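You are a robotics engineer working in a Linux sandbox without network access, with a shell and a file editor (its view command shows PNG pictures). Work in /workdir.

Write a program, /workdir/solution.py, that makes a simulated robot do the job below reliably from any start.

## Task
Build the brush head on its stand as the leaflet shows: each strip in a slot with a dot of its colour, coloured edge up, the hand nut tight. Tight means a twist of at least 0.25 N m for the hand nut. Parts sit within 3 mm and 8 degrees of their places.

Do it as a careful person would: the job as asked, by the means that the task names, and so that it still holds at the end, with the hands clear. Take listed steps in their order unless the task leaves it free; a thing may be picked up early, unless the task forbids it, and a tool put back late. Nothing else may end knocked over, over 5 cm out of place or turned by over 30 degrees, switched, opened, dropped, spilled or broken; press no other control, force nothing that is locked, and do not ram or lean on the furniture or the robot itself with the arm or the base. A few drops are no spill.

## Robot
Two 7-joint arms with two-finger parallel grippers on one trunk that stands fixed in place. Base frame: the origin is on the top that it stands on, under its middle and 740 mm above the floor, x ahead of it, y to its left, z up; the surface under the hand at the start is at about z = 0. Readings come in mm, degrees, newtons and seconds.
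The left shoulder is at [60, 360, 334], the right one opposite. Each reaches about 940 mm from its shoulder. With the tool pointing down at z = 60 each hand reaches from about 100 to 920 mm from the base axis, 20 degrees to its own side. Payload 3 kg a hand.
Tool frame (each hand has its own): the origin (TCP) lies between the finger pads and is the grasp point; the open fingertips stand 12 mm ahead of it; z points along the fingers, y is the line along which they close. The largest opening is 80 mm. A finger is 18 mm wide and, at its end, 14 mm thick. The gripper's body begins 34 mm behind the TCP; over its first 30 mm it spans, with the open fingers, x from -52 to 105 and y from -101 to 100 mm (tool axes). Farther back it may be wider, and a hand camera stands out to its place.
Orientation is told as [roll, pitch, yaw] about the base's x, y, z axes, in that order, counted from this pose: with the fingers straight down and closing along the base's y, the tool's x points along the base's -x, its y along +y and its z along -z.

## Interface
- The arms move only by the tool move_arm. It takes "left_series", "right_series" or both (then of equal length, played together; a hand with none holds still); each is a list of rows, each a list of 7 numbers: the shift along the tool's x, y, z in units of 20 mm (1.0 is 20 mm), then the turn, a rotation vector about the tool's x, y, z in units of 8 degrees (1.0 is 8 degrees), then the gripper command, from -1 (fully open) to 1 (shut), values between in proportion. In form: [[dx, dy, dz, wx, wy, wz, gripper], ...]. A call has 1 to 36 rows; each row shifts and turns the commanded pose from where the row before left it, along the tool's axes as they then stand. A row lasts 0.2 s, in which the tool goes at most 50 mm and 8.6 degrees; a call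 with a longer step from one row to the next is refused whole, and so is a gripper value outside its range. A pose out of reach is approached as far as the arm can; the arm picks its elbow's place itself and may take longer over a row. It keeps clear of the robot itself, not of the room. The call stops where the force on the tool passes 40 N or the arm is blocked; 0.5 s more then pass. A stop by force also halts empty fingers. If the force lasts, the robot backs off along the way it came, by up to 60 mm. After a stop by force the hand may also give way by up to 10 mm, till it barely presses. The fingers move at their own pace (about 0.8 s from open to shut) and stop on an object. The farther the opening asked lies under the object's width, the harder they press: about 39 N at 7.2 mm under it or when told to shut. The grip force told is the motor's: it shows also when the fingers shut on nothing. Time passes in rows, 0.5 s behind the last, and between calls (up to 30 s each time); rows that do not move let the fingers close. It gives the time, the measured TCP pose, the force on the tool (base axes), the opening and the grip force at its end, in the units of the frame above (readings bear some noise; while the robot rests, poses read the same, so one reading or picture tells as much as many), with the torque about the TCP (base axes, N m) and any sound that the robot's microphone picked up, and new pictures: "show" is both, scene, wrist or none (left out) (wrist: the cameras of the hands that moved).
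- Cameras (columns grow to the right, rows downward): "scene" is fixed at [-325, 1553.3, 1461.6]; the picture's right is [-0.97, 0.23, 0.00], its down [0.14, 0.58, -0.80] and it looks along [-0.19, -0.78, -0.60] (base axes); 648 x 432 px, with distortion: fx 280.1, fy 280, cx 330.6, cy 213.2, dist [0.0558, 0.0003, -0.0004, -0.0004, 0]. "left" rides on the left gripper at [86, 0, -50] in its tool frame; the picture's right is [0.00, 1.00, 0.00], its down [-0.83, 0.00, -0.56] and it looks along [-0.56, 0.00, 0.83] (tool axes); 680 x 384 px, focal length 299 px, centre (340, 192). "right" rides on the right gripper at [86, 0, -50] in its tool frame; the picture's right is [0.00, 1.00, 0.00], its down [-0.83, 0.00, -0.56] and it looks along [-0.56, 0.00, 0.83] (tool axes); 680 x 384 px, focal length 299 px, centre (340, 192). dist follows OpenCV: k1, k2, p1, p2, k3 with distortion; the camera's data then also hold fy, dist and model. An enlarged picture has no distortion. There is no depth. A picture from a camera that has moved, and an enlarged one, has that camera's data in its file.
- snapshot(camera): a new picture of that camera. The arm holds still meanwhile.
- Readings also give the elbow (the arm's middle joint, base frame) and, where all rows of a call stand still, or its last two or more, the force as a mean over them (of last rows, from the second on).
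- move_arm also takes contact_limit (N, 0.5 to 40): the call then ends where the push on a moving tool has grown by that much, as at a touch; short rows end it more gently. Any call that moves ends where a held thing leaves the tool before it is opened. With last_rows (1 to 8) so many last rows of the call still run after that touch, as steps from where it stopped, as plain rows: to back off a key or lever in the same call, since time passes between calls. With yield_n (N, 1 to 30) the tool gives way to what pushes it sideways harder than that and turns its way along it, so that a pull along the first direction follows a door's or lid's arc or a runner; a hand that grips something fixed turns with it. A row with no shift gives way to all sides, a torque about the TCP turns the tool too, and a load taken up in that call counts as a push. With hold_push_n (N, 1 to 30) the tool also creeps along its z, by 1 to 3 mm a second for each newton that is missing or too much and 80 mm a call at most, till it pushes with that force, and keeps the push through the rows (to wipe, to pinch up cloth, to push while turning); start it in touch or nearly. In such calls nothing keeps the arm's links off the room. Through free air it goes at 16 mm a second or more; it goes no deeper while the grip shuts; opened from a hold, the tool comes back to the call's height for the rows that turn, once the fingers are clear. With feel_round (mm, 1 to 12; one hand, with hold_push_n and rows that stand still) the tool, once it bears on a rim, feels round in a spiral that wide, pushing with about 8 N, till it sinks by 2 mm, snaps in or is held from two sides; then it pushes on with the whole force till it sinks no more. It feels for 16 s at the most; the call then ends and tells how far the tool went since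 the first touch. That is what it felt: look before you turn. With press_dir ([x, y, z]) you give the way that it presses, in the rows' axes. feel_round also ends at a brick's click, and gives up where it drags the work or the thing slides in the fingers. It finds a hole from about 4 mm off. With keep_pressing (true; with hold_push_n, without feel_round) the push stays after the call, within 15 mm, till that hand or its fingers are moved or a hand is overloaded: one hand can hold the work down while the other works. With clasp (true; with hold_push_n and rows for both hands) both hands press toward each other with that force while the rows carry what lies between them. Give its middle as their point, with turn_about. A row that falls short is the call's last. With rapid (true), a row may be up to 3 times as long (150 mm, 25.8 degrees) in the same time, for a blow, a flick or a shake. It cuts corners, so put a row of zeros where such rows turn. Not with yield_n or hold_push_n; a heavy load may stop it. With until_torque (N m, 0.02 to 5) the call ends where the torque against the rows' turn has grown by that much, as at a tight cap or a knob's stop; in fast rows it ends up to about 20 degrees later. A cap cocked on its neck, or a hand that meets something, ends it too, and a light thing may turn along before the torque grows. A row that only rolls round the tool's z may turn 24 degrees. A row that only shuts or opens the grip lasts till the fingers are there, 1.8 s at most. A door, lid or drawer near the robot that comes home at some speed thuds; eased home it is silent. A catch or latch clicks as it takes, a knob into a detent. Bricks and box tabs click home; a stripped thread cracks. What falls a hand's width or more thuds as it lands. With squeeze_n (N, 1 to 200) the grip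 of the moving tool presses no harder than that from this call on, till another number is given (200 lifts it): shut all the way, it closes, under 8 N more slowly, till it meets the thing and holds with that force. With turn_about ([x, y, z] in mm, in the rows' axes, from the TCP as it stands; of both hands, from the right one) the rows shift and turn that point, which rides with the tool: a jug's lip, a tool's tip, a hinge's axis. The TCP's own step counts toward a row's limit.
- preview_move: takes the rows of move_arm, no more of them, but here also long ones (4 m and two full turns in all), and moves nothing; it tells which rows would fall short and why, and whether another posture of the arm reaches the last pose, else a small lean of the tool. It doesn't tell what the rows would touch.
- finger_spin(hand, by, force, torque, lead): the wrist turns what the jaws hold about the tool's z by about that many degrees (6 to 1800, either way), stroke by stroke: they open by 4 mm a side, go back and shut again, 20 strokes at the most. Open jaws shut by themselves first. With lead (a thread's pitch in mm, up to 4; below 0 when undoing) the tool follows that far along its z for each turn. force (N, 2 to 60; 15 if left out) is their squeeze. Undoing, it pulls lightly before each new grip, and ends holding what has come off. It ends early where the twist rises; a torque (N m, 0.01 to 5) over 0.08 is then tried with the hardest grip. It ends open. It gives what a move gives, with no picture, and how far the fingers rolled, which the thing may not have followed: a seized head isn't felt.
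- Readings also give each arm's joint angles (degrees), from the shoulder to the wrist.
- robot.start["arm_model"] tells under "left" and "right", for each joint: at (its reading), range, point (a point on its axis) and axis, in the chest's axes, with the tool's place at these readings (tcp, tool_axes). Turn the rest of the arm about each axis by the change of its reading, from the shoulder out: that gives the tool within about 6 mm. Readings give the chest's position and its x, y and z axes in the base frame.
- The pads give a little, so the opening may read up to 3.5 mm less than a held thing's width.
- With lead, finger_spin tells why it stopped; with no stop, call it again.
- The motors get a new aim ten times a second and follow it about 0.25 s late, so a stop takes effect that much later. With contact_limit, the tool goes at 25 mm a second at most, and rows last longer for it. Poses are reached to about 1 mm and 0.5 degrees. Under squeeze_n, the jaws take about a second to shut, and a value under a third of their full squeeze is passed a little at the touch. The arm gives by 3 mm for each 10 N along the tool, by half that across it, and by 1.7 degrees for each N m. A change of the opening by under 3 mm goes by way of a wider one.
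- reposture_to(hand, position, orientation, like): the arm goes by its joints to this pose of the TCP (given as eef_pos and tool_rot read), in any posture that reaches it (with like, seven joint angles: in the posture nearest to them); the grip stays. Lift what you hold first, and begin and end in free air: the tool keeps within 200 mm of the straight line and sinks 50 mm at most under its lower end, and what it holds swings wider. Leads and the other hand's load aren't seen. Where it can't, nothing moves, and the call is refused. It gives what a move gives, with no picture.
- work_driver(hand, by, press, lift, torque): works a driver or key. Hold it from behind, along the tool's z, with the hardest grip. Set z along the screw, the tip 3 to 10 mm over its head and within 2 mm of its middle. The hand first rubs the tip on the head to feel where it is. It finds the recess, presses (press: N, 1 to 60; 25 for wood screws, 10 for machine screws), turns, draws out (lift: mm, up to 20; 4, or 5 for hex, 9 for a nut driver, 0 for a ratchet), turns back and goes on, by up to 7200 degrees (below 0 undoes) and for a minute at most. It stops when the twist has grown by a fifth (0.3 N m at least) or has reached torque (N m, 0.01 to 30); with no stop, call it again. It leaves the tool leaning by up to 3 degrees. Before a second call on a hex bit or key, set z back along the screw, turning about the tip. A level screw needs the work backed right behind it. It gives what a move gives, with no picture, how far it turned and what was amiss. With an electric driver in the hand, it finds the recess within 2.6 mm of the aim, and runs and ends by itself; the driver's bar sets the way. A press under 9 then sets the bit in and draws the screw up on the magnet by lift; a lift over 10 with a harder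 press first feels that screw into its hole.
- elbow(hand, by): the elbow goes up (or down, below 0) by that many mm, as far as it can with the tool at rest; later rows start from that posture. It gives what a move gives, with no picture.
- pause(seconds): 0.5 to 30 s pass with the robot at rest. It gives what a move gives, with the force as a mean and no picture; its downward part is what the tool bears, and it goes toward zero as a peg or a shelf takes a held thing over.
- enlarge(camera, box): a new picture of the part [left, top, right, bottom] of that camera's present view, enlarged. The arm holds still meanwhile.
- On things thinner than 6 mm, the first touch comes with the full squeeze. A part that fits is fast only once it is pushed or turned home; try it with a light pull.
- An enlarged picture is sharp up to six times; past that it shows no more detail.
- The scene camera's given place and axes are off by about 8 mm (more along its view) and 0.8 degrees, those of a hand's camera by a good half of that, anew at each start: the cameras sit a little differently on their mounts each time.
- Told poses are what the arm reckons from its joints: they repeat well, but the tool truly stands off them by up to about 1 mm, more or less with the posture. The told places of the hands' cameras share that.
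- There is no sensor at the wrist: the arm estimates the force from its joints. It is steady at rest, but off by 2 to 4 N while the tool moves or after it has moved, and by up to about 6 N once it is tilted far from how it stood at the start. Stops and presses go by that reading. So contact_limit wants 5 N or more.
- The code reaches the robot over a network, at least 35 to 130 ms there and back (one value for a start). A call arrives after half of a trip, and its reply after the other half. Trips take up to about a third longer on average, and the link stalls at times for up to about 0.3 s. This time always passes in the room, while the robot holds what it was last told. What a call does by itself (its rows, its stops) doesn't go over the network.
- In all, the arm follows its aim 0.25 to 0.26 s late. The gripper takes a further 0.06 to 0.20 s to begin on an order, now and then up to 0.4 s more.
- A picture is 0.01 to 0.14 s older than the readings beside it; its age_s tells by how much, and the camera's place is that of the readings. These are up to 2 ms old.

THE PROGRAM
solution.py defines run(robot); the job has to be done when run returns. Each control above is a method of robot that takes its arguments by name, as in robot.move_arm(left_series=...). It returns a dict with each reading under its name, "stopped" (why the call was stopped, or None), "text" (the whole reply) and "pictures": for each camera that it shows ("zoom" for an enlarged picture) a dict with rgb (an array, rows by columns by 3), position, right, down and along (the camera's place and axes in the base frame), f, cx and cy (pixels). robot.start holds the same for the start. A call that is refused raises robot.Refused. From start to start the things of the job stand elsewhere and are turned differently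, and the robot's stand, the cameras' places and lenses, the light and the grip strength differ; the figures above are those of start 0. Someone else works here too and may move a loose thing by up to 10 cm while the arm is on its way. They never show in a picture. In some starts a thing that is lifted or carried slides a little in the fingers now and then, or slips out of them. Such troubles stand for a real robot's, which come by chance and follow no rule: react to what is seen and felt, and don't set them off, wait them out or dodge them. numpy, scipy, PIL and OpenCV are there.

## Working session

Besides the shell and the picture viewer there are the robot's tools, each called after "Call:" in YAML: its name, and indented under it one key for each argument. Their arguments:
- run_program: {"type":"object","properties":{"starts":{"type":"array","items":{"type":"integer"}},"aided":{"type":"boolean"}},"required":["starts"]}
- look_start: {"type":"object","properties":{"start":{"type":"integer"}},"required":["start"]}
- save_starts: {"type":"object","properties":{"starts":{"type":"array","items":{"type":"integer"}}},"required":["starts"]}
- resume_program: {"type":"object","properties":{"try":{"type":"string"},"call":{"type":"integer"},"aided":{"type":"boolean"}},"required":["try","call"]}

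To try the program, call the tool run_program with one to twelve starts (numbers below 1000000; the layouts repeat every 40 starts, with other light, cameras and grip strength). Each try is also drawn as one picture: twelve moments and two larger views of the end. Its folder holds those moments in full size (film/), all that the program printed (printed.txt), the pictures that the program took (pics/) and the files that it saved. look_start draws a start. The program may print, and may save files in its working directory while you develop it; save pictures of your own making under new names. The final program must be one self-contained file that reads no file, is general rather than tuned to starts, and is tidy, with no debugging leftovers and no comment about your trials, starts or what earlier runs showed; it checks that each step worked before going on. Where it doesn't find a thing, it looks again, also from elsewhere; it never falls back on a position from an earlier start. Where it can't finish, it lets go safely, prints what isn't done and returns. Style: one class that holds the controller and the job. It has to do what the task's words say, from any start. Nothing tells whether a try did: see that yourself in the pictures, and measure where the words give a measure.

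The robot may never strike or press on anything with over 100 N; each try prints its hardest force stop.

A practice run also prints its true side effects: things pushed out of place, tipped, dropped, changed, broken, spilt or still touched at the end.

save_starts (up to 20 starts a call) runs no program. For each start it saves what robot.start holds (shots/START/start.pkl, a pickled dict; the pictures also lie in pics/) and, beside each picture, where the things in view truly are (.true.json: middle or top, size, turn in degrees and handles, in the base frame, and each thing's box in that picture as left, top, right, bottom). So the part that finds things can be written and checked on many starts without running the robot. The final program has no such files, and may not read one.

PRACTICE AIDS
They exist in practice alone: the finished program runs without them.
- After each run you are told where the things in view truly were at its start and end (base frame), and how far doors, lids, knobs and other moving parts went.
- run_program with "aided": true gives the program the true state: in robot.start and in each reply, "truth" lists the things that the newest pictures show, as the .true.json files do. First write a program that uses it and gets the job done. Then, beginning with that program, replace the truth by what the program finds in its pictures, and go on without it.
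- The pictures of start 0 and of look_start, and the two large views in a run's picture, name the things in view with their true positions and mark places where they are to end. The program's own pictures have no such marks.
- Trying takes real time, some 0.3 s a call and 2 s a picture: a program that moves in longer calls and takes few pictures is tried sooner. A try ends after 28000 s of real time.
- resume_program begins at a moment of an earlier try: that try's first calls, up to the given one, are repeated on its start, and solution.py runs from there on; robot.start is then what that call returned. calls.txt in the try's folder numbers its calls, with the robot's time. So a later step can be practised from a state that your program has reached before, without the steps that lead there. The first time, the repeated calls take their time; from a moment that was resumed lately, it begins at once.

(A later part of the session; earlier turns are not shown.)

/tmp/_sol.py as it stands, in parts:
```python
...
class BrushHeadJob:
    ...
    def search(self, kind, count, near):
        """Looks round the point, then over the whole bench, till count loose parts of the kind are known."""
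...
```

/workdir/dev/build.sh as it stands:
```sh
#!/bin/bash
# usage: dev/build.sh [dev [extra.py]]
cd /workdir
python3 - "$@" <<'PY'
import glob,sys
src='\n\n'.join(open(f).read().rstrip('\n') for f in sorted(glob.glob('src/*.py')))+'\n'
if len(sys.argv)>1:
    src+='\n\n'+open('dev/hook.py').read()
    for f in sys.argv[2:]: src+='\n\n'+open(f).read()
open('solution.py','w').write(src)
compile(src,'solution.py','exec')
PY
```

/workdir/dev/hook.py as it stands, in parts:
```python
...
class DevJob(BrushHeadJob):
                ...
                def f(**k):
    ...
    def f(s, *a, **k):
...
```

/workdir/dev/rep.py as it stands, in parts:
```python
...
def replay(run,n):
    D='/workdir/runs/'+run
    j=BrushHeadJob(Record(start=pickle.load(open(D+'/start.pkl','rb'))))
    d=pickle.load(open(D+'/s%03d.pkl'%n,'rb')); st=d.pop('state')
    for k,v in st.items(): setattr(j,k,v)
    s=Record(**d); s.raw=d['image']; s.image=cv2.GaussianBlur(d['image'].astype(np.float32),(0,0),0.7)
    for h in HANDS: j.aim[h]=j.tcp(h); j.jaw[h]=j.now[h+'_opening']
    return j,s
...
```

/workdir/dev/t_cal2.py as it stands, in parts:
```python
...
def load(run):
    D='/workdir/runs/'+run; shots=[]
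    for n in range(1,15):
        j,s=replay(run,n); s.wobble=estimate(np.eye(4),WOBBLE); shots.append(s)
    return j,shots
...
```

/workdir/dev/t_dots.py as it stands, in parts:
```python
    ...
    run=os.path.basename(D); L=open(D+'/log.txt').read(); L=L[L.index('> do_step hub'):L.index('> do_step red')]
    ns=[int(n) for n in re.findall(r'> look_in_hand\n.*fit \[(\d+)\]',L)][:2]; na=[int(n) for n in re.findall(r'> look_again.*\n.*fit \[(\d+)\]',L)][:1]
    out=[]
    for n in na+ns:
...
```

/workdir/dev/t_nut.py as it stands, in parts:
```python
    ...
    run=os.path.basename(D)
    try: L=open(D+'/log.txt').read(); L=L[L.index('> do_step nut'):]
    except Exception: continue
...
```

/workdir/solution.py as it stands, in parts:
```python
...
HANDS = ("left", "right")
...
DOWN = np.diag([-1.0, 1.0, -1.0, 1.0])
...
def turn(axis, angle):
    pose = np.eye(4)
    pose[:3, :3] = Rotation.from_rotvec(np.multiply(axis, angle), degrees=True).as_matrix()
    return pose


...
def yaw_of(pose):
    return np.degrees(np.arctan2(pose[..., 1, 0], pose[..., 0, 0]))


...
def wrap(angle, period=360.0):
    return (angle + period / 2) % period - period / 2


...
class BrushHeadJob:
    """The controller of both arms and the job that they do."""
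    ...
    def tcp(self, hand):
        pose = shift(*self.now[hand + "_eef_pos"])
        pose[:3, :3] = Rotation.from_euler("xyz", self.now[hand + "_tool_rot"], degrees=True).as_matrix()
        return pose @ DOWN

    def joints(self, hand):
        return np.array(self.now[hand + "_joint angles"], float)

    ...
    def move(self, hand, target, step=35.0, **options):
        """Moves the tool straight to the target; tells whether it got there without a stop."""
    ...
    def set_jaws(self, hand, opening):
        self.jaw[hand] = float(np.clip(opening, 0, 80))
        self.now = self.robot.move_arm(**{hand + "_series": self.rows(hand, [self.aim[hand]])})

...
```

```bash
cd /workdir/runs && for r in 025_start81 025_start88 025_start64 025_start80; do grep TQ $r/log.txt | sed -E 's/np.float64//g' | awk -F'[(),]+' '{printf "%.2f/%.1f/%s ", $2,$3,$4}'; echo; done; grep SPIN 026_start139/log.txt | cut -c1-900 | head -6
```

```text
0.08/0.0/120.2 0.16/0.0/119.20000000000002 0.25/0.0/117.7 0.18/0.0/116.10000000000001 0.17/0.0/114.79999999999998 0.17/0.0/113.20000000000002 0.10/0.0/111.60000000000001 0.23/0.0/110.1 0.20/0.0/108.6 0.12/0.0/107.1 0.09/0.0/105.7 0.22/0.0/104.2 0.15/0.0/102.60000000000001 0.14/0.0/101.10000000000001 0.19/0.0/99.5 0.12/0.0/98.10000000000001 
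0.14/0.0/1.7000000000000028 0.21/0.0/0.9999999999999957 0.17/0.0/-0.5000000000000014 0.23/0.0/-1.8000000000000225 0.21/0.0/-3.399999999999999 0.18/0.0/-5.000000000000002 0.25/0.0/-6.800000000000017 0.25/0.0/-8.19999999999998 0.28/0.0/-9.69999999999999 0.22/0.0/-11.300000000000017 0.24/0.0/-12.800000000000026 0.18/0.0/-14.500000000000002 0.14/0.0/-15.699999999999998 0.18/0.0/-17.300000000000026 0.17/0.0/-18.900000000000002 0.02/0.0/-20.69999999999999 
-0.09/0.0/-164.60000000000002 0.09/0.0/-165.3 0.11/0.0/-166.60000000000002 0.13/0.0/-168.1 0.46/0.0/-169.20000000000002 0.25/0.0/-170.70000000000002 0.30/0.0/-172.5 0.21/0.0/-173.9 0.30/0.0/-175.6 0.23/0.0/-177.4 0.25/0.0/-178.60000000000002 0.34/0.0/179.8 0.15/0.0/178.10000000000002 -0.04/0.0/176.3 -0.05/0.0/175.0 -0.12/0.0/173.4 
0.17/0.0/118.3 0.47/0.0/117.50000000000001 0.77/0.0/116.9 0.71/0.0/115.10000000000002 0.61/0.0/113.6 0.54/0.0/111.8 0.54/0.0/110.60000000000002 0.51/0.0/108.70000000000002 0.45/0.0/107.4 0.33/0.0/105.6 0.26/0.0/104.20000000000002 0.24/0.0/102.60000000000001 0.23/0.0/100.79999999999998 0.14/0.0/99.4 0.16/0.0/97.90000000000002 0.06/0.0/96.3 
 654.2  410     SPIN 0.5 {'stopped': None, 'text': 't: 654.2\nleft_eef_pos: [364.7, 45.0, 163.1]\nleft_tool_rot: [-0.5, -0.2, 125.1]\nleft_force: [-1.2, -1.9, 2.2]\nleft_mean force: [-1.18, -1.88, 2.32]\nleft_ft_torque: [0.25, -0.22, -0.13]\nleft_opening: 58.8\nleft_gripper_force: 0.0\nleft_joint angles: [30.6, -1.1, 15.5, 148.9, -0.5, 32.3, -188.4]\nleft_elbow: [112.0, 304.2, 651.8]\nright_eef_pos: [429.4, -360.5, 893.7]\nright_tool_rot: [0.1, -50.1, 0.2]\nright_force: [1.9, -1.4, 1.3]\nright_mean force: [0.96, -1.61, 1.4]\nright_ft_torque: [-0.01, 0.28, 0.11]\nright_opening: 40.8\nright_gripper_force: 0.1\nright_joint angles: [-0.1, -30.1, -0.1, 80.1, 0.4, 79.9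, -0.4]\nright_elbow: [-27.0, -360.0, 649.2]\nchest position: [0.0, -0.1, 334.0]\nchest axes: [[1.0, 0.0, 0.0], [0.0, 1.0, 0.0], [0.0, 0.0, 1.0]]\nhead pan, tilt: [-1.7, 64.7]\nfingers rolled: 1120.0\nstrokes: 7', 't': 654.2, 'ch
 717.7  411     SPIN 0.5 {'stopped': None, 'text': 't: 717.7\nleft_eef_pos: [364.5, 45.2, 159.5]\nleft_tool_rot: [-0.2, 0.5, 124.4]\nleft_force: [-0.5, -1.0, 0.5]\nleft_mean force: [-0.69, -1.08, 0.6]\nleft_ft_torque: [0.2, -0.01, 0.12]\nleft_opening: 57.8\nleft_gripper_force: 0.1\nleft_joint angles: [26.4, -0.8, 19.6, 149.5, 0.4, 30.7, -190.0]\nleft_elbow: [113.0, 303.1, 650.8]\nright_eef_pos: [429.4, -360.5, 893.7]\nright_tool_rot: [0.1, -50.1, 0.2]\nright_force: [-0.1, -0.3, -0.1]\nright_mean force: [0.07, -1.18, -0.28]\nright_ft_torque: [-0.05, -0.06, 0.1]\nright_opening: 40.8\nright_gripper_force: 0.1\nright_joint angles: [-0.1, -30.1, -0.1, 80.1, 0.4, 79.9, -0.4]\nright_elbow: [-27.0, -360.0, 649.2]\nchest position: [0.0, -0.1, 334.0]\nchest axes: [[1.0, 0.0, 0.0], [0.0, 1.0, 0.0], [0.0, 0.0, 1.0]]\nhead pan, tilt: [-1.7, 64.7]\nfingers rolled: 900.0\nstrokes: 6', 't': 717.7, 'ches
 744.8  412     SPIN 0.5 {'stopped': 'it turns too hard, or the strokes slip, at about 0.38 N m', 'text': 't: 744.8\nleft_eef_pos: [364.9, 45.1, 158.4]\nleft_tool_rot: [0.0, 0.4, 145.6]\nleft_force: [0.4, -4.0, 2.7]\nleft_mean force: [0.39, -3.71, 2.81]\nleft_ft_torque: [0.51, -0.05, 0.02]\nleft_opening: 57.8\nleft_gripper_force: 0.1\nleft_joint angles: [25.6, -0.6, 20.4, 149.4, 0.2, 30.7, -168.6]\nleft_elbow: [114.0, 302.0, 651.0]\nright_eef_pos: [429.4, -360.5, 893.7]\nright_tool_rot: [0.1, -50.1, 0.2]\nright_force: [0.2, -0.7, 1.9]\nright_mean force: [0.15, -0.83, 2.29]\nright_ft_torque: [0.03, 0.22, 0.01]\nright_opening: 40.8\nright_gripper_force: 0.1\nright_joint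 angles: [-0.1, -30.1, -0.1, 80.1, 0.4, 79.9, -0.4]\nright_elbow: [-27.0, -360.0, 649.2]\nchest position: [0.0, -0.1, 334.0]\nchest axes: [[1.0, 0.0, 0.0], [0.0, 1.0, 0.0], [0.0, 0.0, 1.0]]\nhead pan, tilt: [-1.7, 64.7]\nfin
 795.6  416     SPIN 0.5 {'stopped': None, 'text': 't: 795.6\nleft_eef_pos: [367.8, 43.1, 160.0]\nleft_tool_rot: [-0.1, 0.6, 125.4]\nleft_force: [0.5, 0.1, 2.0]\nleft_mean force: [-0.15, -0.26, 1.98]\nleft_ft_torque: [-0.03, -0.08, -0.03]\nleft_opening: 57.8\nleft_gripper_force: 0.2\nleft_joint angles: [25.2, -0.4, 20.7, 148.9, 0.2, 30.8, -188.8]\nleft_elbow: [116.3, 301.7, 651.1]\nright_eef_pos: [429.4, -360.5, 893.7]\nright_tool_rot: [0.1, -50.1, 0.2]\nright_force: [0.9, -1.0, -1.0]\nright_mean force: [0.48, -1.49, -0.86]\nright_ft_torque: [0.06, -0.02, 0.14]\nright_opening: 40.8\nright_gripper_force: 0.1\nright_joint angles: [-0.1, -30.1, -0.1, 80.1, 0.4, 79.9, -0.4]\nright_elbow: [-27.0, -360.0, 649.2]\nchest position: [0.0, -0.1, 334.0]\nchest axes: [[1.0, 0.0, 0.0], [0.0, 1.0, 0.0], [0.0, 0.0, 1.0]]\nhead pan, tilt: [-1.7, 64.7]\nfingers rolled: 200.0\nstrokes: 2', 't': 795.6, 'che
 826.5  418     SPIN 0.5 {'stopped': 'the grip shut on nothing', 'text': 't: 826.5\nleft_eef_pos: [333.5, 47.4, 156.2]\nleft_tool_rot: [0.7, -0.8, -164.7]\nleft_force: [-0.4, -1.2, 2.2]\nleft_mean force: [0.04, -1.38, 2.22]\nleft_ft_torque: [0.2, -0.14, 0.0]\nleft_opening: 0.0\nleft_gripper_force: 13.1\nleft_joint angles: [25.8, -3.8, 23.4, 153.5, 5.0, 29.7, -119.9]\nleft_elbow: [95.0, 306.9, 654.0]\nright_eef_pos: [429.4, -360.5, 893.7]\nright_tool_rot: [0.1, -50.1, 0.2]\nright_force: [1.7, -0.6, 1.5]\nright_mean force: [1.58, -0.46, 1.27]\nright_ft_torque: [0.02, 0.24, 0.06]\nright_opening: 40.8\nright_gripper_force: 0.1\nright_joint angles: [-0.1, -30.1, -0.1, 80.1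, 0.4, 79.9, -0.4]\nright_elbow: [-27.0, -360.0, 649.2]\nchest position: [0.0, -0.1, 334.0]\nchest axes: [[1.0, 0.0, 0.0], [0.0, 1.0, 0.0], [0.0, 0.0, 1.0]]\nhead pan, tilt: [-1.7, 64.7]\nfingers rolled: 135.0\nstrokes: 2\ns
 828.6  420     SPIN 0.7 {'stopped': 'the jaws are shut, and hold nothing', 'text': 't: 828.6\nleft_eef_pos: [333.5, 47.4, 156.2]\nleft_tool_rot: [0.7, -0.8, -164.7]\nleft_force: [-0.3, -1.3, 2.3]\nleft_mean force: [-0.08, -1.22, 2.13]\nleft_ft_torque: [0.21, -0.13, -0.03]\nleft_opening: 0.0\nleft_gripper_force: 13.0\nleft_joint angles: [25.8, -3.8, 23.4, 153.5, 5.0, 29.7, -119.9]\nleft_elbow: [95.0, 306.9, 654.0]\nright_eef_pos: [429.4, -360.5, 893.7]\nright_tool_rot: [0.1, -50.1, 0.2]\nright_force: [2.7, -0.5, 1.6]\nright_mean force: [2.05, -0.34, 1.64]\nright_ft_torque: [0.01, 0.27, 0.05]\nright_opening: 40.8\nright_gripper_force: 0.0\nright_joint angles: [-0.1, -30.1, -0.1, 80.1, 0.4, 79.9, -0.4]\nright_elbow: [-27.0, -360.0, 649.2]\nchest position: [0.0, -0.1, 334.0]\nchest axes: [[1.0, 0.0, 0.0], [0.0, 1.0, 0.0], [0.0, 0.0, 1.0]]\nhead pan, tilt: [-1.7, 64.7]\nfingers rolled: 0.0\n
```

```bash
cd /workdir/dev && cat > t_gf.py <<'E'
from rep import *
import re,glob,os
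for D in sorted(glob.glob('/workdir/runs/02[456]_*')):
    run=os.path.basename(D); L=open(D+'/log.txt').read()
    if '> do_step nut' not in L: continue
    L=L[L.index('> do_step nut'):]
    n=int(re.findall(r'> look_in_hand\n.*fit \[(\d+)\]',L)[-1])
    j,s=replay(run,n); h=s.hand
    m=re.search(r'! finger_spin (.*?) \[',L); f=re.findall(r'find_on_stand -> <nut (\[.*?\])',L)
    rolled=re.findall(r'fingers rolled: ([\d.]+)\\nstrokes: (\d+)',L)[:4]
    print(run,h,j.now[h+'_gripper_force'],j.now[h+'_opening'],m and m[1][-22:],f[:1],rolled)
E
OMP_NUM_THREADS=1 python3 t_gf.py; grep -h SPIN ../runs/026_start156/log.txt | sed -n 3,3p | cut -c900-1500
```

```text
024_start11 right 33.4 39.1 o the torque asked for ['[365.  195.2 151.3]'] []
024_start19 left 24.9 38.1 o the torque asked for ['[365.   45.3 151.4]'] []
024_start24 right 32.5 37.5 read and is still held ['[314.3  45.  150.3]'] []
024_start29 right 25.6 38.1 o the torque asked for ['[315.2 144.9 151.5]'] []
024_start30 left 33.8 39.0 o the torque asked for ['[364.9  44.4 151.3]'] []
024_start33 left 24.7 38.9 o the torque asked for ['[364.6  94.4 151.4]'] []
024_start36 left 23.4 38.3 o the torque asked for ['[364.7  94.8 151.1]'] []
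024_start37 left 41.5 38.9 o the torque asked for ['[365.   95.3 152. ]'] []
024_start46 left 43.3 38.8 o the torque asked for ['[364.   94.  151.4]'] []
024_start51 right 34.9 39.0 o the torque asked for ['[364.7 194.6 151.7]'] []
024_start63 left 45.5 37.1 None [] []
024_start79 left 32.1 39.1 o the torque asked for ['[364.5 495.5 151.5]'] []
025_start64 left 40.5 37.8 o the torque asked for ['[314.9  45.  152.1]'] []
025_start80 left 40.0 38.9 o the torque asked for ['[365.4  95.7 152.1]'] []
025_start81 left 21.2 39.0 lip, at about 0.45 N m ['[364.8  96.1 152.3]'] []
025_start82 left 24.9 38.1 o the torque asked for ['[365.1  43.6 151.6]'] []
025_start83 right 40.7 38.9 o the torque asked for ['[365.3 195.5 151.4]'] []
025_start84 left 43.5 37.8 o the torque asked for ['[364.3  94.7 151.9]'] []
025_start86 right 26.0 39.1 o the torque asked for ['[364.6  94.7 152.1]'] []
025_start87 left 26.8 39.1 o the torque asked for ['[364.4  95.  152.3]'] []
025_start88 left 30.7 38.2 o the torque asked for ['[365.3  95.2 152.4]'] []
025_start89 left 25.4 38.1 o room for the strokes ['[315.4 144.9 158.3]'] []
026_start121 left 44.6 37.5 o the torque asked for ['[362.9  94.8 151.7]'] [('1130.0', '7'), ('890.0', '6'), ('140.0', '4'), ('200.0', '2')]
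026_start123 right 19.1 38.5 lip, at about 0.45 N m ['[365.2 195.  151.3]'] [('1180.0', '7'), ('900.0', '6'), ('209.0', '4'), ('155.0', '4')]
026_start124 left 35.8 38.8 o the torque asked for ['[363.1  94.1 152.7]'] [('1120.0', '7'), ('890.0', '6'), ('307.0', '4'), ('200.0', '2')]
026_start127 left 33.3 38.1 o the torque asked for ['[363.9  95.3 151.9]'] [('940.0', '6'), ('890.0', '6'), ('364.0', '5'), ('182.0', '4')]
026_start128 left 26.5 37.6 o the torque asked for ['[365.5  95.4 152.2]'] [('1130.0', '7'), ('890.0', '6'), ('639.0', '6'), ('200.0', '2')]
026_start139 left 21.0 38.1 lip, at about 0.38 N m ['[363.3  44.3 151.9]'] [('1120.0', '7'), ('900.0', '6'), ('140.0', '3'), ('200.0', '2')]
026_start150 left 19.9 37.7 o the torque asked for ['[364.4  45.1 152.2]'] [('1040.0', '7'), ('890.0', '6'), ('152.0', '3'), ('200.0', '2')]
026_start156 left 42.3 38.9 o the torque asked for ['[362.9  96.3 152.7]'] [('1100.0', '7'), ('900.0', '6'), ('109.0', '3'), ('200.0', '2')]
ngers rolled: 109.0\nstrokes: 3\nstopped: the twist at the wrist rose to the torque asked for', 't': 616.6, 'chest position': [-0.1, -0.1, 333.9], 'chest axes': [[1.0, 0.0, 0.0], [0.0, 1.0, 0.0], [0.0, 0.0, 1.0]], 'head pan, tilt': [5.0, 62.8], 'fingers rolled': 109.0, 'strokes': 3}
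```

```bash
cd /workdir/runs; for r in 026_start121 026_start156 026_start139; do grep -n finger_spin $r/calls.txt | head -4 | tr '\n' ' '; echo; done; cd ../dev; cat > x_probe4.py <<'E'
def run(robot):
    s = BrushHeadJob.__new__(BrushHeadJob); s.robot = robot; s.now = robot.start; s.parked = set()
    hand = min(HANDS, key=lambda h: s.now[h + '_eef_pos'][2])
    s.aim = {h: s.tcp(h) for h in HANDS}; s.jaw = {h: s.now[h + '_opening'] for h in HANDS}
    def truth():
        y = {t['name']: t for t in robot.snapshot(camera=hand)['truth']}
        return y
    def yaws():
        y = truth(); return [y[n]['yaw'] if n in y else None for n in ('hand nut', 'thick washer', 'spacer ring', 'slotted hub', 'dressing stand')]
    y = truth(); print(y['hand nut'], s.now[hand + '_eef_pos'], s.now.get('stopped'))
    nut = y['hand nut']
    now = yaw_of(s.tcp(hand)); j7 = s.joints(hand)[6]
    d = wrap(nut['yaw'] - now, 45)
    s.set_jaws(hand, 52)
    pose = turn(Z, now + d) @ turn(Z, 180) @ DOWN; pose[:3, 3] = s.tcp(hand)[:3, 3]; pose[2, 3] = 158
    s.move(hand, pose, 5)
    def tq(n=6): return np.mean([robot.pause(seconds=0.5)[hand + '_ft_torque'][2] for _ in range(n)])
    zero = tq(12); s.set_jaws(hand, 0); print('zero %.2f' % zero, 'j7', j7, 'grip', s.now[hand + '_gripper_force'], s.now[hand + '_opening'], yaws())
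    y0 = yaw_of(s.tcp(hand)); n0 = yaws()[0]
    for steps in PLAN:
        out = []
        for a in steps:
            s.move(hand, s.aim[hand] @ turn(Z, a)); first = s.now[hand + '_ft_torque'][2] - zero
            t = tq() - zero
            out.append('%.1f:%.0f:%.2f' % (-wrap(yaw_of(s.tcp(hand)) - y0), -wrap(yaws()[0] - n0), t))
        print(' '.join(out), '| open', s.now[hand + '_opening'], yaws())
PLAN = [[-0.7] * 6, [-2] * 10, [2] * 11, [1] * 9, [-1] * 12, [-2] * 8]
E
cat > b2.sh <<'E'
#!/bin/bash
cd /workdir; dev/build.sh; cat "$@" >> solution.py
E
chmod +x b2.sh; ./b2.sh dev/x_probe4.py
```

```text
349:349 537.7 s finger_spin 350:350 605.9 s finger_spin 351:351 644.6 s finger_spin 355:355 698.2 s finger_spin 
334:334 520.0 s finger_spin 335:335 588.0 s finger_spin 336:336 616.6 s finger_spin 340:340 670.0 s finger_spin 
409:409 654.2 s finger_spin 410:410 717.7 s finger_spin 411:411 744.8 s finger_spin 415:415 795.6 s finger_spin 
```

Call:
resume_program:
  try: "026_start156"
  call: 336
  aided: true

```text
start 156: the program ran to its end; ended at 1040 s after 472 calls; force stops 0; side effects: brush nut is still touched; picture: runs/027_start156/film.png
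truly, at the start (base frame, mm): slotted hub middle [401.0, 434.0, 25.0], turned 133.0 degrees; spacer ring middle [175.0, 155.0, 8.0], turned 95.0 degrees; end flange middle [400.0, 345.0, 16.0], turned -6.0 degrees; spacer ring middle [181.0, 253.0, 8.0], turned 24.0 degrees; end flange middle [201.0, 4.0, 13.0], turned -22.0 degrees; red brush strip middle [318.0, 255.0, 37.0], turned -90.0 degrees; blue brush strip middle [318.0, -65.0, 37.0], turned -90.0 degrees; red brush strip middle [362.0, 255.0, 37.0], turned -90.0 degrees; blue brush strip middle [362.0, -65.0, 37.0], turned -90.0 degrees; red brush strip middle [406.0, 255.0, 37.0], turned -90.0 degrees; blue brush strip middle [406.0, -65.0, 37.0], turned -90.0 degrees; red brush strip middle [450.0, 255.0, 37.0], turned -90.0 degrees; blue brush strip middle [450.0, -65.0, 37.0], turned -90.0 degrees; thick washer middle [250.0, 140.0, 22.0], turned -90.0 degrees; hand nut middle [257.0, -182.0, 20.0], turned 73.0 degrees; leaflet middle [605.0, 87.0, 133.0], turned -90.0 degrees
truly, at the end (base frame, mm): slotted hub middle [365.0, 95.0, 91.0], turned 90.0 degrees; spacer ring middle [365.0, 95.0, 132.0], turned 124.0 degrees; end flange middle [365.0, 96.0, 62.0], turned 21.0 degrees; end flange middle [365.0, 96.0, 120.0], turned 7.0 degrees; red brush strip middle [318.0, 255.0, 37.0], turned -90.0 degrees; blue brush strip middle [318.0, -65.0, 37.0], turned -90.0 degrees; red brush strip middle [362.0, 255.0, 37.0], turned -90.0 degrees; blue brush strip middle [362.0, -65.0, 37.0], turned -90.0 degrees; red brush strip middle [406.0, 255.0, 37.0], turned -90.0 degrees; blue brush strip middle [406.0, -65.0, 37.0], turned -90.0 degrees; blue brush strip middle [450.0, -65.0, 37.0], turned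 -90.0 degrees; thick washer middle [365.0, 95.0, 142.0], turned 119.0 degrees; hand nut middle [365.0, 95.0, 152.0], turned -156.0 degrees; dressing stand middle [365.0, 95.0, 85.0], turned -90.0 degrees; brush head kit board middle [340.0, 95.0, 12.0], turned -90.0 degrees; leaflet middle [605.0, 87.0, 133.0], turned -90.0 degrees
{'name': 'hand nut', 'centre': [365.0, 95.0, 152.0], 'size': [40.0, 38.0, 16.0], 'yaw': 174.0, 'tilt': 0, 'foot_top_z': [144.0, 160.0]} [365.4, 95.5, 159.5] the twist at the wrist rose to the torque asked for
zero 0.11 j7 -115.1 grip 41.5 38.6 [174.0, 119.0, 109.0, 90.0, -90.0]
-0.0:-0:-0.13 -0.6:-1:-0.10 -1.3:-2:-0.12 -2.1:-3:-0.11 -2.9:-3:0.01 -3.5:-4:0.01 | open 38.6 [178.0, 119.0, 109.0, 90.0, -90.0]
-5.5:-6:-0.04 -7.4:-8:-0.03 -9.4:-10:-0.08 -11.5:-12:-0.10 -13.6:-14:-0.12 -15.6:-16:-0.10 -17.6:-19:-0.13 -19.8:-21:-0.07 -21.8:-23:-0.09 -23.7:-25:-0.12 | open 38.6 [-161.0, 120.0, 109.0, 91.0, -90.0]
-22.7:-24:0.03 -20.6:-22:0.04 -18.8:-20:0.08 -16.7:-18:0.10 -14.9:-16:0.14 -12.6:-16:0.08 -10.8:-16:-0.01 -8.8:-16:0.06 -6.9:-14:0.08 -4.9:-12:0.14 -3.0:-10:0.16 | open 37.7 [-176.0, 119.0, 109.0, 90.0, -90.0]
-2.1:-9:0.18 -1.0:-8:0.10 -0.1:-8:0.17 0.8:-7:0.12 1.8:-6:0.18 2.8:-5:0.12 4.0:-4:0.13 4.7:-3:0.18 5.9:-2:0.23 | open 37.7 [176.0, 118.0, 108.0, 90.0, -90.0]
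6.4:-3:-0.06 5.5:-4:-0.15 4.6:-5:-0.11 3.6:-6:-0.05 2.6:-7:-0.04 1.5:-8:-0.06 0.5:-9:-0.00 -0.5:-10:-0.07 -1.6:-11:-0.06 -2.5:-12:-0.03 -3.7:-13:-0.08 -4.7:-14:-0.09 | open 37.7 [-172.0, 119.0, 109.0, 90.0, -90.0]
-6.8:-16:-0.12 -8.8:-18:-0.08 -10.7:-20:-0.06 -12.7:-22:-0.07 -14.8:-24:-0.08 -16.7:-26:-0.04 -19.0:-28:-0.09 -21.0:-30:-0.11 | open 37.7 [-156.0, 119.0, 109.0, 90.0, -90.0]
```

```bash
cd /workdir/dev && cat > x_probe4.py <<'E'
def run(robot):
    s = BrushHeadJob.__new__(BrushHeadJob); s.robot = robot; s.now = robot.start; s.parked = set()
    hand = min(HANDS, key=lambda h: s.now[h + '_eef_pos'][2])
    s.aim = {h: s.tcp(h) for h in HANDS}; s.jaw = {h: s.now[h + '_opening'] for h in HANDS}
    def truth(): return {t['name']: t for t in robot.snapshot(camera=hand)['truth']}
    def yaws():
        y = truth(); return [int(y[n]['yaw']) if n in y else None for n in ('hand nut', 'thick washer', 'spacer ring', 'slotted hub', 'dressing stand')]
    def tq(n=6): return np.mean([robot.pause(seconds=0.5)[hand + '_ft_torque'][2] for _ in range(n)])
    home = yaw_of(s.tcp(hand)); xy = s.tcp(hand)[:2, 3]
    def regrip(off=0):
        s.set_jaws(hand, 52); y = yaws()
        pose = turn(Z, home + wrap(y[0] - home, 45) + off + 180) @ DOWN; pose[:3, 3] = *xy, 158
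        s.move(hand, pose, 5); s.set_jaws(hand, 0)
        return y
    def steps(seq, n=6, **k):
        y0 = yaw_of(s.tcp(hand)); n0 = yaws()[0]; out = []; w = s.now[hand + '_opening']
        for a in seq:
            s.move(hand, s.aim[hand] @ turn(Z, a), **k); first = s.now[hand + '_ft_torque'][2]; stop = '!' * bool(s.now['stopped'])
            out.append('%.1f%s:%.0f:%.2f:%.1f' % (-wrap(yaw_of(s.tcp(hand)) - y0), stop, -wrap(yaws()[0] - n0), tq(n), s.now[hand + '_opening']))
        print('w%.1f' % w, ' '.join(out), yaws())
    probe(**locals())
E
cat > /tmp/p1.py <<'E'
def probe(s, hand, regrip, steps, yaws, tq, **_):
    print(yaws(), tq(10))
    for k in range(5):
        regrip(); steps([3] * 5, 4)
    regrip(); steps([-1] * 8 + [-3] * 6, 4)
E
./b2.sh dev/x_probe4.py /tmp/p1.py
```

```text
(no output)
```

Call:
resume_program:
  try: "026_start156"
  call: 336
  aided: true

```text
start 156: the program ran to its end; ended at 850 s after 281 calls; force stops 0; side effects: brush nut is still touched; picture: runs/028_start156/film.png
truly, at the start (base frame, mm): slotted hub middle [401.0, 434.0, 25.0], turned 133.0 degrees; spacer ring middle [175.0, 155.0, 8.0], turned 95.0 degrees; end flange middle [400.0, 345.0, 16.0], turned -6.0 degrees; spacer ring middle [181.0, 253.0, 8.0], turned 24.0 degrees; end flange middle [201.0, 4.0, 13.0], turned -22.0 degrees; red brush strip middle [318.0, 255.0, 37.0], turned -90.0 degrees; blue brush strip middle [318.0, -65.0, 37.0], turned -90.0 degrees; red brush strip middle [362.0, 255.0, 37.0], turned -90.0 degrees; blue brush strip middle [362.0, -65.0, 37.0], turned -90.0 degrees; red brush strip middle [406.0, 255.0, 37.0], turned -90.0 degrees; blue brush strip middle [406.0, -65.0, 37.0], turned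 -90.0 degrees; red brush strip middle [450.0, 255.0, 37.0], turned -90.0 degrees; blue brush strip middle [450.0, -65.0, 37.0], turned -90.0 degrees; thick washer middle [250.0, 140.0, 22.0], turned -90.0 degrees; hand nut middle [257.0, -182.0, 20.0], turned 73.0 degrees; leaflet middle [605.0, 87.0, 133.0], turned -90.0 degrees
truly, at the end (base frame, mm): slotted hub middle [364.0, 96.0, 91.0], turned 89.0 degrees; spacer ring middle [364.0, 96.0, 132.0], turned 123.0 degrees; end flange middle [364.0, 96.0, 62.0], turned 20.0 degrees; end flange middle [365.0, 96.0, 120.0], turned 6.0 degrees; red brush strip middle [318.0, 255.0, 37.0], turned -90.0 degrees; blue brush strip middle [318.0, -65.0, 37.0], turned -90.0 degrees; red brush strip middle [362.0, 255.0, 37.0], turned -90.0 degrees; blue brush strip middle [362.0, -65.0, 37.0], turned -90.0 degrees; red brush strip middle [406.0, 255.0, 37.0], turned -90.0 degrees; blue brush strip middle [406.0, -65.0, 37.0], turned -90.0 degrees; blue brush strip middle [450.0, -65.0, 37.0], turned -90.0 degrees; thick washer middle [365.0, 96.0, 142.0], turned 118.0 degrees; hand nut middle [364.0, 95.0, 152.0], turned 176.0 degrees; dressing stand middle [364.0, 95.0, 85.0], turned -91.0 degrees; brush head kit board middle [340.0, 95.0, 12.0], turned -90.0 degrees; leaflet middle [605.0, 87.0, 133.0], turned -90.0 degrees
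[174, 119, 124, 90, -90] -0.06000000000000001
w38.6 2.4:1:0.19:38.4 5.7:1:0.12:38.2 8.6:1:0.23:37.7 11.0:3:0.44:37.7 13.8:5:0.47:37.7 [168, 118, 124, 90, -90]
w38.6 2.5:-0:0.39:38.4 5.8:-0:0.23:37.9 8.1:-0:0.47:37.7 10.4:2:0.57:37.7 13.5:5:0.50:37.7 [163, 118, 123, 89, -91]
w38.6 2.5:-0:0.26:38.4 5.8:-0:0.11:37.9 8.2:-0:0.40:37.7 10.3:1:0.49:37.7 13.2:4:0.51:37.7 [159, 118, 123, 89, -91]
w38.6 2.5:-0:0.16:38.4 5.7:1:0.03:37.9 8.2:1:0.40:37.7 10.2:1:0.58:37.7 13.1:3:0.60:37.7 [155, 117, 123, 89, -91]
w38.6 2.3:-0:0.21:38.4 5.6:-0:0.05:37.9 7.7:-0:0.41:37.7 9.8:1:0.70:37.7 12.7:3:0.71:37.7 [152, 117, 122, 88, -91]
w38.6 -0.0:-0:-0.19:38.6 -0.8:-0:-0.07:38.6 -1.6:-1:-0.25:38.6 -2.7:-2:-0.13:38.6 -3.5:-3:-0.27:38.6 -4.6:-4:-0.24:38.6 -5.7:-5:-0.12:38.9 -6.6:-5:-0.21:38.9 -9.2:-8:-0.27:38.9 -12.3:-11:-0.19:38.9 -15.7:-14:-0.11:38.9 -18.7:-17:-0.09:38.9 -21.7:-20:-0.05:38.9 -25.0:-23:-0.03:38.9 [176, 118, 123, 89, -91]
```

```bash
cd /workdir/dev && python3 -c "
import pickle;d=pickle.load(open('/workdir/runs/026_start139/start.pkl','rb'));print(d['arm_model']['left']['range'],d['arm_model']['right']['range'])"; grep -n "no room" -B12 ../runs/025_start89/log.txt | grep -E "swing|enter|no room|lower_onto" | cut -c1-220; T=$(grep '> do_step nut' ../runs/025_start89/log.txt | awk '{print $1}'); grep -E "^ *[0-9.]+ +[0-9]+ +(= swing|= enter)" ../runs/025_start89/log.txt | awk -v t=$T '$1>=t' | head -8 | cut -c1-200
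cat > /tmp/p1.py <<'E'
def probe(s, hand, regrip, steps, yaws, tq, **_):
    print(yaws(), s.joints(hand), s.tcp(hand)[:3, 3])
    s.move(hand, s.aim[hand] @ turn(Z, -90)); s.move(hand, s.aim[hand] @ turn(Z, 3)); print('zero', tq(10))
    s.set_jaws(hand, 0); steps([3] * 28, 4)
    s.set_jaws(hand, 52); s.move(hand, s.aim[hand] @ turn(Z, -60)); s.move(hand, s.aim[hand] @ turn(Z, 3)); print('zero', tq(10))
    s.set_jaws(hand, 0); steps([3] * 18, 4)
E
./b2.sh dev/x_probe4.py /tmp/p1.py
```

```text
[[-164.0, 164.0], [-99.0, 99.0], [-164.0, 164.0], [6.0, 174.0], [-164.0, 164.0], [-33.0, 179.0], [-209.0, 119.0]] [[-164.0, 164.0], [-99.0, 99.0], [-164.0, 164.0], [6.0, 174.0], [-164.0, 164.0], [-33.0, 179.0], [-209.0, 119.0]]
3684-1561.1  957    > lower_onto [315.4 145.2 151.4]
3687-1568.1  962    < lower_onto -> True  (0.0s)
3690:1568.1  963        ! finger_spin the arm has no room for the strokes [] [315.1, 144.9, 167.0] [-1.4, 0.8, 0.5] 37.8
1539.6  936     = swing right [  84.1   -0.    -0.   137.7   -0.    42.4 -172.7] [110.7 127.6 215. ] -> False  (0.6s)
1539.6  936    = enter <way right c8 [110.7 127.6  16.2] lean0 yaw-103> -> False  (0.6s)
1543.0  938     = swing right [ 84.1  -0.   -0.  137.6  -0.   42.4   7.3] [110.7 127.6 215. ] -> True  (0.0s)
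1543.0  939    = enter <way right c16 [110.7 127.6  16.2] lean0 yaw77> -> True  (0.0s)
1559.4  951     = swing right [  64.9    6.1    1.1  127.2   -0.1   46.4 -129.8] [280.1 134.2 229.8] -> True  (0.0s)
1559.4  952    = enter <way right c0 [315.1 144.9 164.4] lean0 yaw-164> -> True  (0.0s)
1621.7  973        = swing right [ 70.    9.1  -3.  109.6  -9.1  67.6 -52.2] [307.  158.3 307.7] -> False  (0.4s)
1621.7  973       = enter <way right c0 [307.  158.3 307.7] lean11 yaw123> -> False  (0.4s)
```

Call:
resume_program:
  try: "026_start139"
  call: 411
  aided: true

```text
start 139: the program ran to its end; ended at 1021 s after 308 calls; force stops 0; side effects: brush nut is still touched; picture: runs/029_start139/film.png
truly, at the start (base frame, mm): slotted hub middle [393.0, 293.0, 37.0], turned 77.0 degrees; spacer ring middle [307.0, 295.0, 20.0], turned 80.0 degrees; end flange middle [518.0, 356.0, 4.0], turned 87.0 degrees; spacer ring middle [187.0, 92.0, 8.0], turned -89.0 degrees; end flange middle [332.0, -235.0, 16.0], turned -52.0 degrees; red brush strip middle [318.0, 205.0, 37.0], turned -90.0 degrees; blue brush strip middle [318.0, -115.0, 37.0], turned -90.0 degrees; red brush strip middle [362.0, 205.0, 37.0], turned -90.0 degrees; blue brush strip middle [362.0, -115.0, 37.0], turned -90.0 degrees; red brush strip middle [406.0, 205.0, 37.0], turned -90.0 degrees; blue brush strip middle [406.0, -115.0, 37.0], turned -90.0 degrees; red brush strip middle [450.0, 205.0, 37.0], turned -90.0 degrees; blue brush strip middle [450.0, -115.0, 37.0], turned -90.0 degrees; thick washer middle [250.0, 90.0, 22.0], turned -90.0 degrees; hand nut middle [195.0, -219.0, 10.0], turned -59.0 degrees; leaflet middle [608.0, 43.0, 133.0], turned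 -92.0 degrees
truly, at the end (base frame, mm): slotted hub middle [365.0, 45.0, 91.0], turned -92.0 degrees; spacer ring middle [365.0, 45.0, 132.0], turned -55.0 degrees; end flange middle [365.0, 45.0, 62.0], turned 180.0 degrees; end flange middle [365.0, 44.0, 120.0], turned -42.0 degrees; red brush strip middle [318.0, 205.0, 37.0], turned -90.0 degrees; blue brush strip middle [318.0, -115.0, 37.0], turned -90.0 degrees; red brush strip middle [362.0, 205.0, 37.0], turned -90.0 degrees; blue brush strip middle [362.0, -115.0, 37.0], turned -90.0 degrees; red brush strip middle [406.0, 205.0, 37.0], turned -90.0 degrees; blue brush strip middle [406.0, -115.0, 37.0], turned -90.0 degrees; blue brush strip middle [450.0, -115.0, 37.0], turned -90.0 degrees; thick washer middle [365.0, 45.0, 142.0], turned -80.0 degrees; hand nut middle [365.0, 45.0, 152.0], turned 90.0 degrees; dressing stand middle [365.0, 45.0, 85.0], turned -92.0 degrees; brush head kit board middle [340.0, 45.0, 12.0], turned -90.0 degrees; leaflet middle [608.0, 43.0, 133.0], turned -92.0 degrees
[102, -78, -61, -90, -90] [  24.9   -0.7   21.   149.1    0.5   31.4 -105.5] [365.3  45.3 159.9]
zero 0.14200000000000004
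w39.1 2.5:-0:0.07:39.1 5.6:-0:-0.03:38.8 8.5:-0:-0.12:38.4 11.9:-0:-0.08:37.7 13.8:-0:0.26:37.7 16.9:2:0.31:37.7 19.9:3:0.20:38.1 23.1:4:0.28:38.4 26.0:4:0.25:38.8 29.1:5:0.24:39.1 32.2:5:0.22:39.4 35.5:5:0.08:39.4 38.1:5:0.05:39.4 41.4:6:0.16:39.4 44.7:6:0.08:39.1 47.4:6:0.16:38.8 50.5:6:0.07:38.4 53.9:5:0.06:37.7 56.0:6:0.24:37.7 59.0:6:0.28:38.1 61.7:7:0.38:38.4 64.9:7:0.38:38.8 68.0:8:0.45:39.1 71.0:8:0.42:39.4 74.1:8:0.33:39.4 77.4:8:0.26:39.4 80.5:8:0.10:39.4 83.4:8:0.13:39.1 [94, -79, -61, -91, -91]
zero 0.101
w38.4 2.2:-0:0.43:38.8 5.1:1:0.36:38.8 8.3:1:0.35:39.1 11.3:1:0.21:39.4 14.5:2:0.29:39.4 17.5:2:0.22:39.4 20.4:2:0.15:39.1 23.4:2:0.14:38.8 26.8:2:0.02:38.4 29.7:2:-0.05:38.1 32.3:2:0.27:37.7 34.9:2:0.34:37.7 37.9:2:0.39:38.4 41.0:3:0.36:38.8 44.4:3:0.27:39.1 47.2:3:0.32:39.1 50.4:4:0.28:39.4 53.6:4:0.15:39.4 [90, -80, -62, -92, -92]
```

```bash
cd /workdir; wc -l src/*.py; cat src/10_head.py; cat dev/build.sh; cat dev/b2.sh
```

```text
   121 src/10_head.py
   442 src/20_motion.py
    92 src/30_camera.py
   207 src/40_fit.py
   440 src/50_find.py
   460 src/60_grasp.py
   273 src/70_job.py
  2035 total
"""Builds the sanding brush head on its stand with two arms and their hand cameras.

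Lengths are in mm and angles in degrees; poses are 4 x 4 matrices in the base frame.
"""
import re
from itertools import product
from types import SimpleNamespace as Record

import cv2
import numpy as np
from scipy.spatial.transform import Rotation

HANDS = ("left", "right")
X, Y, Z = np.eye(3)
DOWN = np.diag([-1.0, 1.0, -1.0, 1.0])
PARKED = np.array([0.0, -30, 0, 80, 0, 80, 0])
CARRY_HEIGHT = 215.0
WOBBLE = (0.3, 0.3, 0.3, 0.04, 0.04, 0.04)

# The kit, from the leaflet and the parts' sizes. Radius and height of the round parts:
ROUND = {"ring": (16.0, 16.0), "flange": (28.0, 8.0), "hub": (29.0, 50.0), "washer": (15.0, 4.0), "nut": (20.0, 16.0)}
BORE = {"ring": 9.15, "flange": 9.1, "washer": 5.35, "nut": 5.4}
CHAMFER = {"ring": 0.14, "flange": 0.12, "washer": 0.115, "nut": 0.1}
DOT_RADIUS = 13.17
STRIP = np.array([58.0, 9.4, 49.5])
AROUND_HOLDER = np.array([*product([-31.5], (-7, 7), (-22, -8, 8, 22)), *product((-27, -12), (-7, 7), (-27.2, 27.2))])
COLOURS = ("red", "blue")
STEPS = ("ring", "flange", "hub") + ("red",) * 4 + ("blue",) * 4 + ("flange", "ring", "washer", "nut")
NAMES = {"ring": "spacer ring", "flange": "end flange", "hub": "hub", "red": "red strip", "blue": "blue strip",
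         "washer": "washer", "nut": "hand nut"}
THREAD_PITCH = 1.5
# The twist that is asked of the wrist for the nut, and the least that counts as tight, in N m:
FIRM, TIGHT = 0.5, 0.33
# Heights over the underside of the stand:
PLATE, COLLAR, HUB_MIDDLE, SHOULDER, TIP = 18.0, 30.0, 79.2, 126.0, 146.0
BOARD_TOP, POST_TOP = 12.0, 20.0
GRID = 2.0
SLOT_RADIUS, LEAD_IN = 46.8, 0.7
MOST_LEAN = 53

# How many mm of its height the pads should cover on each part, best first.
OVERLAPS = {"ring": (14, 11, 8), "flange": (6.4, 5.2, 9, 13), "hub": (24, 18, 12), "washer": (7.5, 6, 2.6), "nut": (12, 9.5, 7),
            "red": (19, 14.5, 10.5, 7.8), "blue": (19, 14.5, 10.5, 7.8)}
# How far a part may lean in the fingers and still be mounted without a new grip.
MOST_PITCH = {"ring": 24, "flange": 16, "hub": 16, "washer": 24, "nut": 4, "red": 40, "blue": 40}
# Offsets along the seat's x and y for further tries when a part doesn't go on.
NUDGES = ((0, 0), (0.8, 0), (-0.8, 0), (0, 0.9), (0, -0.9), (1.6, 0), (-1.6, 0), (0.8, 0.9), (0.8, -0.9))


def shift(x=0.0, y=0.0, z=0.0):
    pose = np.eye(4)
    pose[:3, 3] = x, y, z
    return pose


def turn(axis, angle):
    pose = np.eye(4)
    pose[:3, :3] = Rotation.from_rotvec(np.multiply(axis, angle), degrees=True).as_matrix()
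    return pose


def apply(pose, points):
    return points @ np.swapaxes(pose[..., :3, :3], -1, -2) + pose[..., None, :3, 3]


def unit(vectors):
    return vectors / np.maximum(np.linalg.norm(vectors, axis=-1, keepdims=True), 1e-9)


def tilt_of(pose):
    return np.degrees(np.arccos(np.clip(pose[..., 2, 2], -1, 1)))


def yaw_of(pose):
    return np.degrees(np.arctan2(pose[..., 1, 0], pose[..., 0, 0]))


def ramp(values, start, end):
    return np.clip((values - start) / (end - start), 0, 1)


def wrap(angle, period=360.0):
    return (angle + period / 2) % period - period / 2


def estimate(pose, sigma, kind=None):
    """An uncertain pose, with the spread of its shifts and turns along its own axes."""
    return Record(kind=kind, pose=pose, prior=pose, sigma=np.array(sigma, float), share=0.0, seen=0, flat=False)


inv = np.linalg.inv


class BrushHeadJob:
    """The controller of both arms and the job that they do."""

    def __init__(self, robot):
        self.robot = robot
        self.now = robot.start
        self.arm = {hand: self.read_arm_model(hand) for hand in HANDS}
        self.aim = {hand: self.tcp(hand) for hand in HANDS}
        self.berth = dict(self.aim)
        self.trail = {hand: [] for hand in HANDS}
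        self.jaw = {hand: 80.0 for hand in HANDS}
        self.lens = {hand: estimate(np.eye(4), (5, 5, 5, 0.8, 0.8, 0.8)) for hand in HANDS}
        self.mount = {hand: inv(self.tcp(hand)) @ self.told_camera(self.now["pictures"][hand]) for hand in HANDS}
        self.frame = np.shape(self.now["pictures"]["left"]["rgb"])[:2]
        self.focal = self.now["pictures"]["left"]["f"]
        self.wood = {}
        self.parked = set()
        self.builders = HANDS
        self.held = None
        self.board = None
        self.leaflet = None
        self.stand = None
        self.loose = []
        self.built = []
        self.setbacks = []
        self.last_seen = None
        self.outlines = {}

#!/bin/bash
# usage: dev/build.sh [dev [extra.py]]
cd /workdir
python3 - "$@" <<'PY'
import glob,sys
src='\n\n'.join(open(f).read().rstrip('\n') for f in sorted(glob.glob('src/*.py')))+'\n'
if len(sys.argv)>1:
    src+='\n\n'+open('dev/hook.py').read()
    for f in sys.argv[2:]: src+='\n\n'+open(f).read()
open('solution.py','w').write(src)
compile(src,'solution.py','exec')
PY
#!/bin/bash
cd /workdir; dev/build.sh; cat "$@" >> solution.py
```

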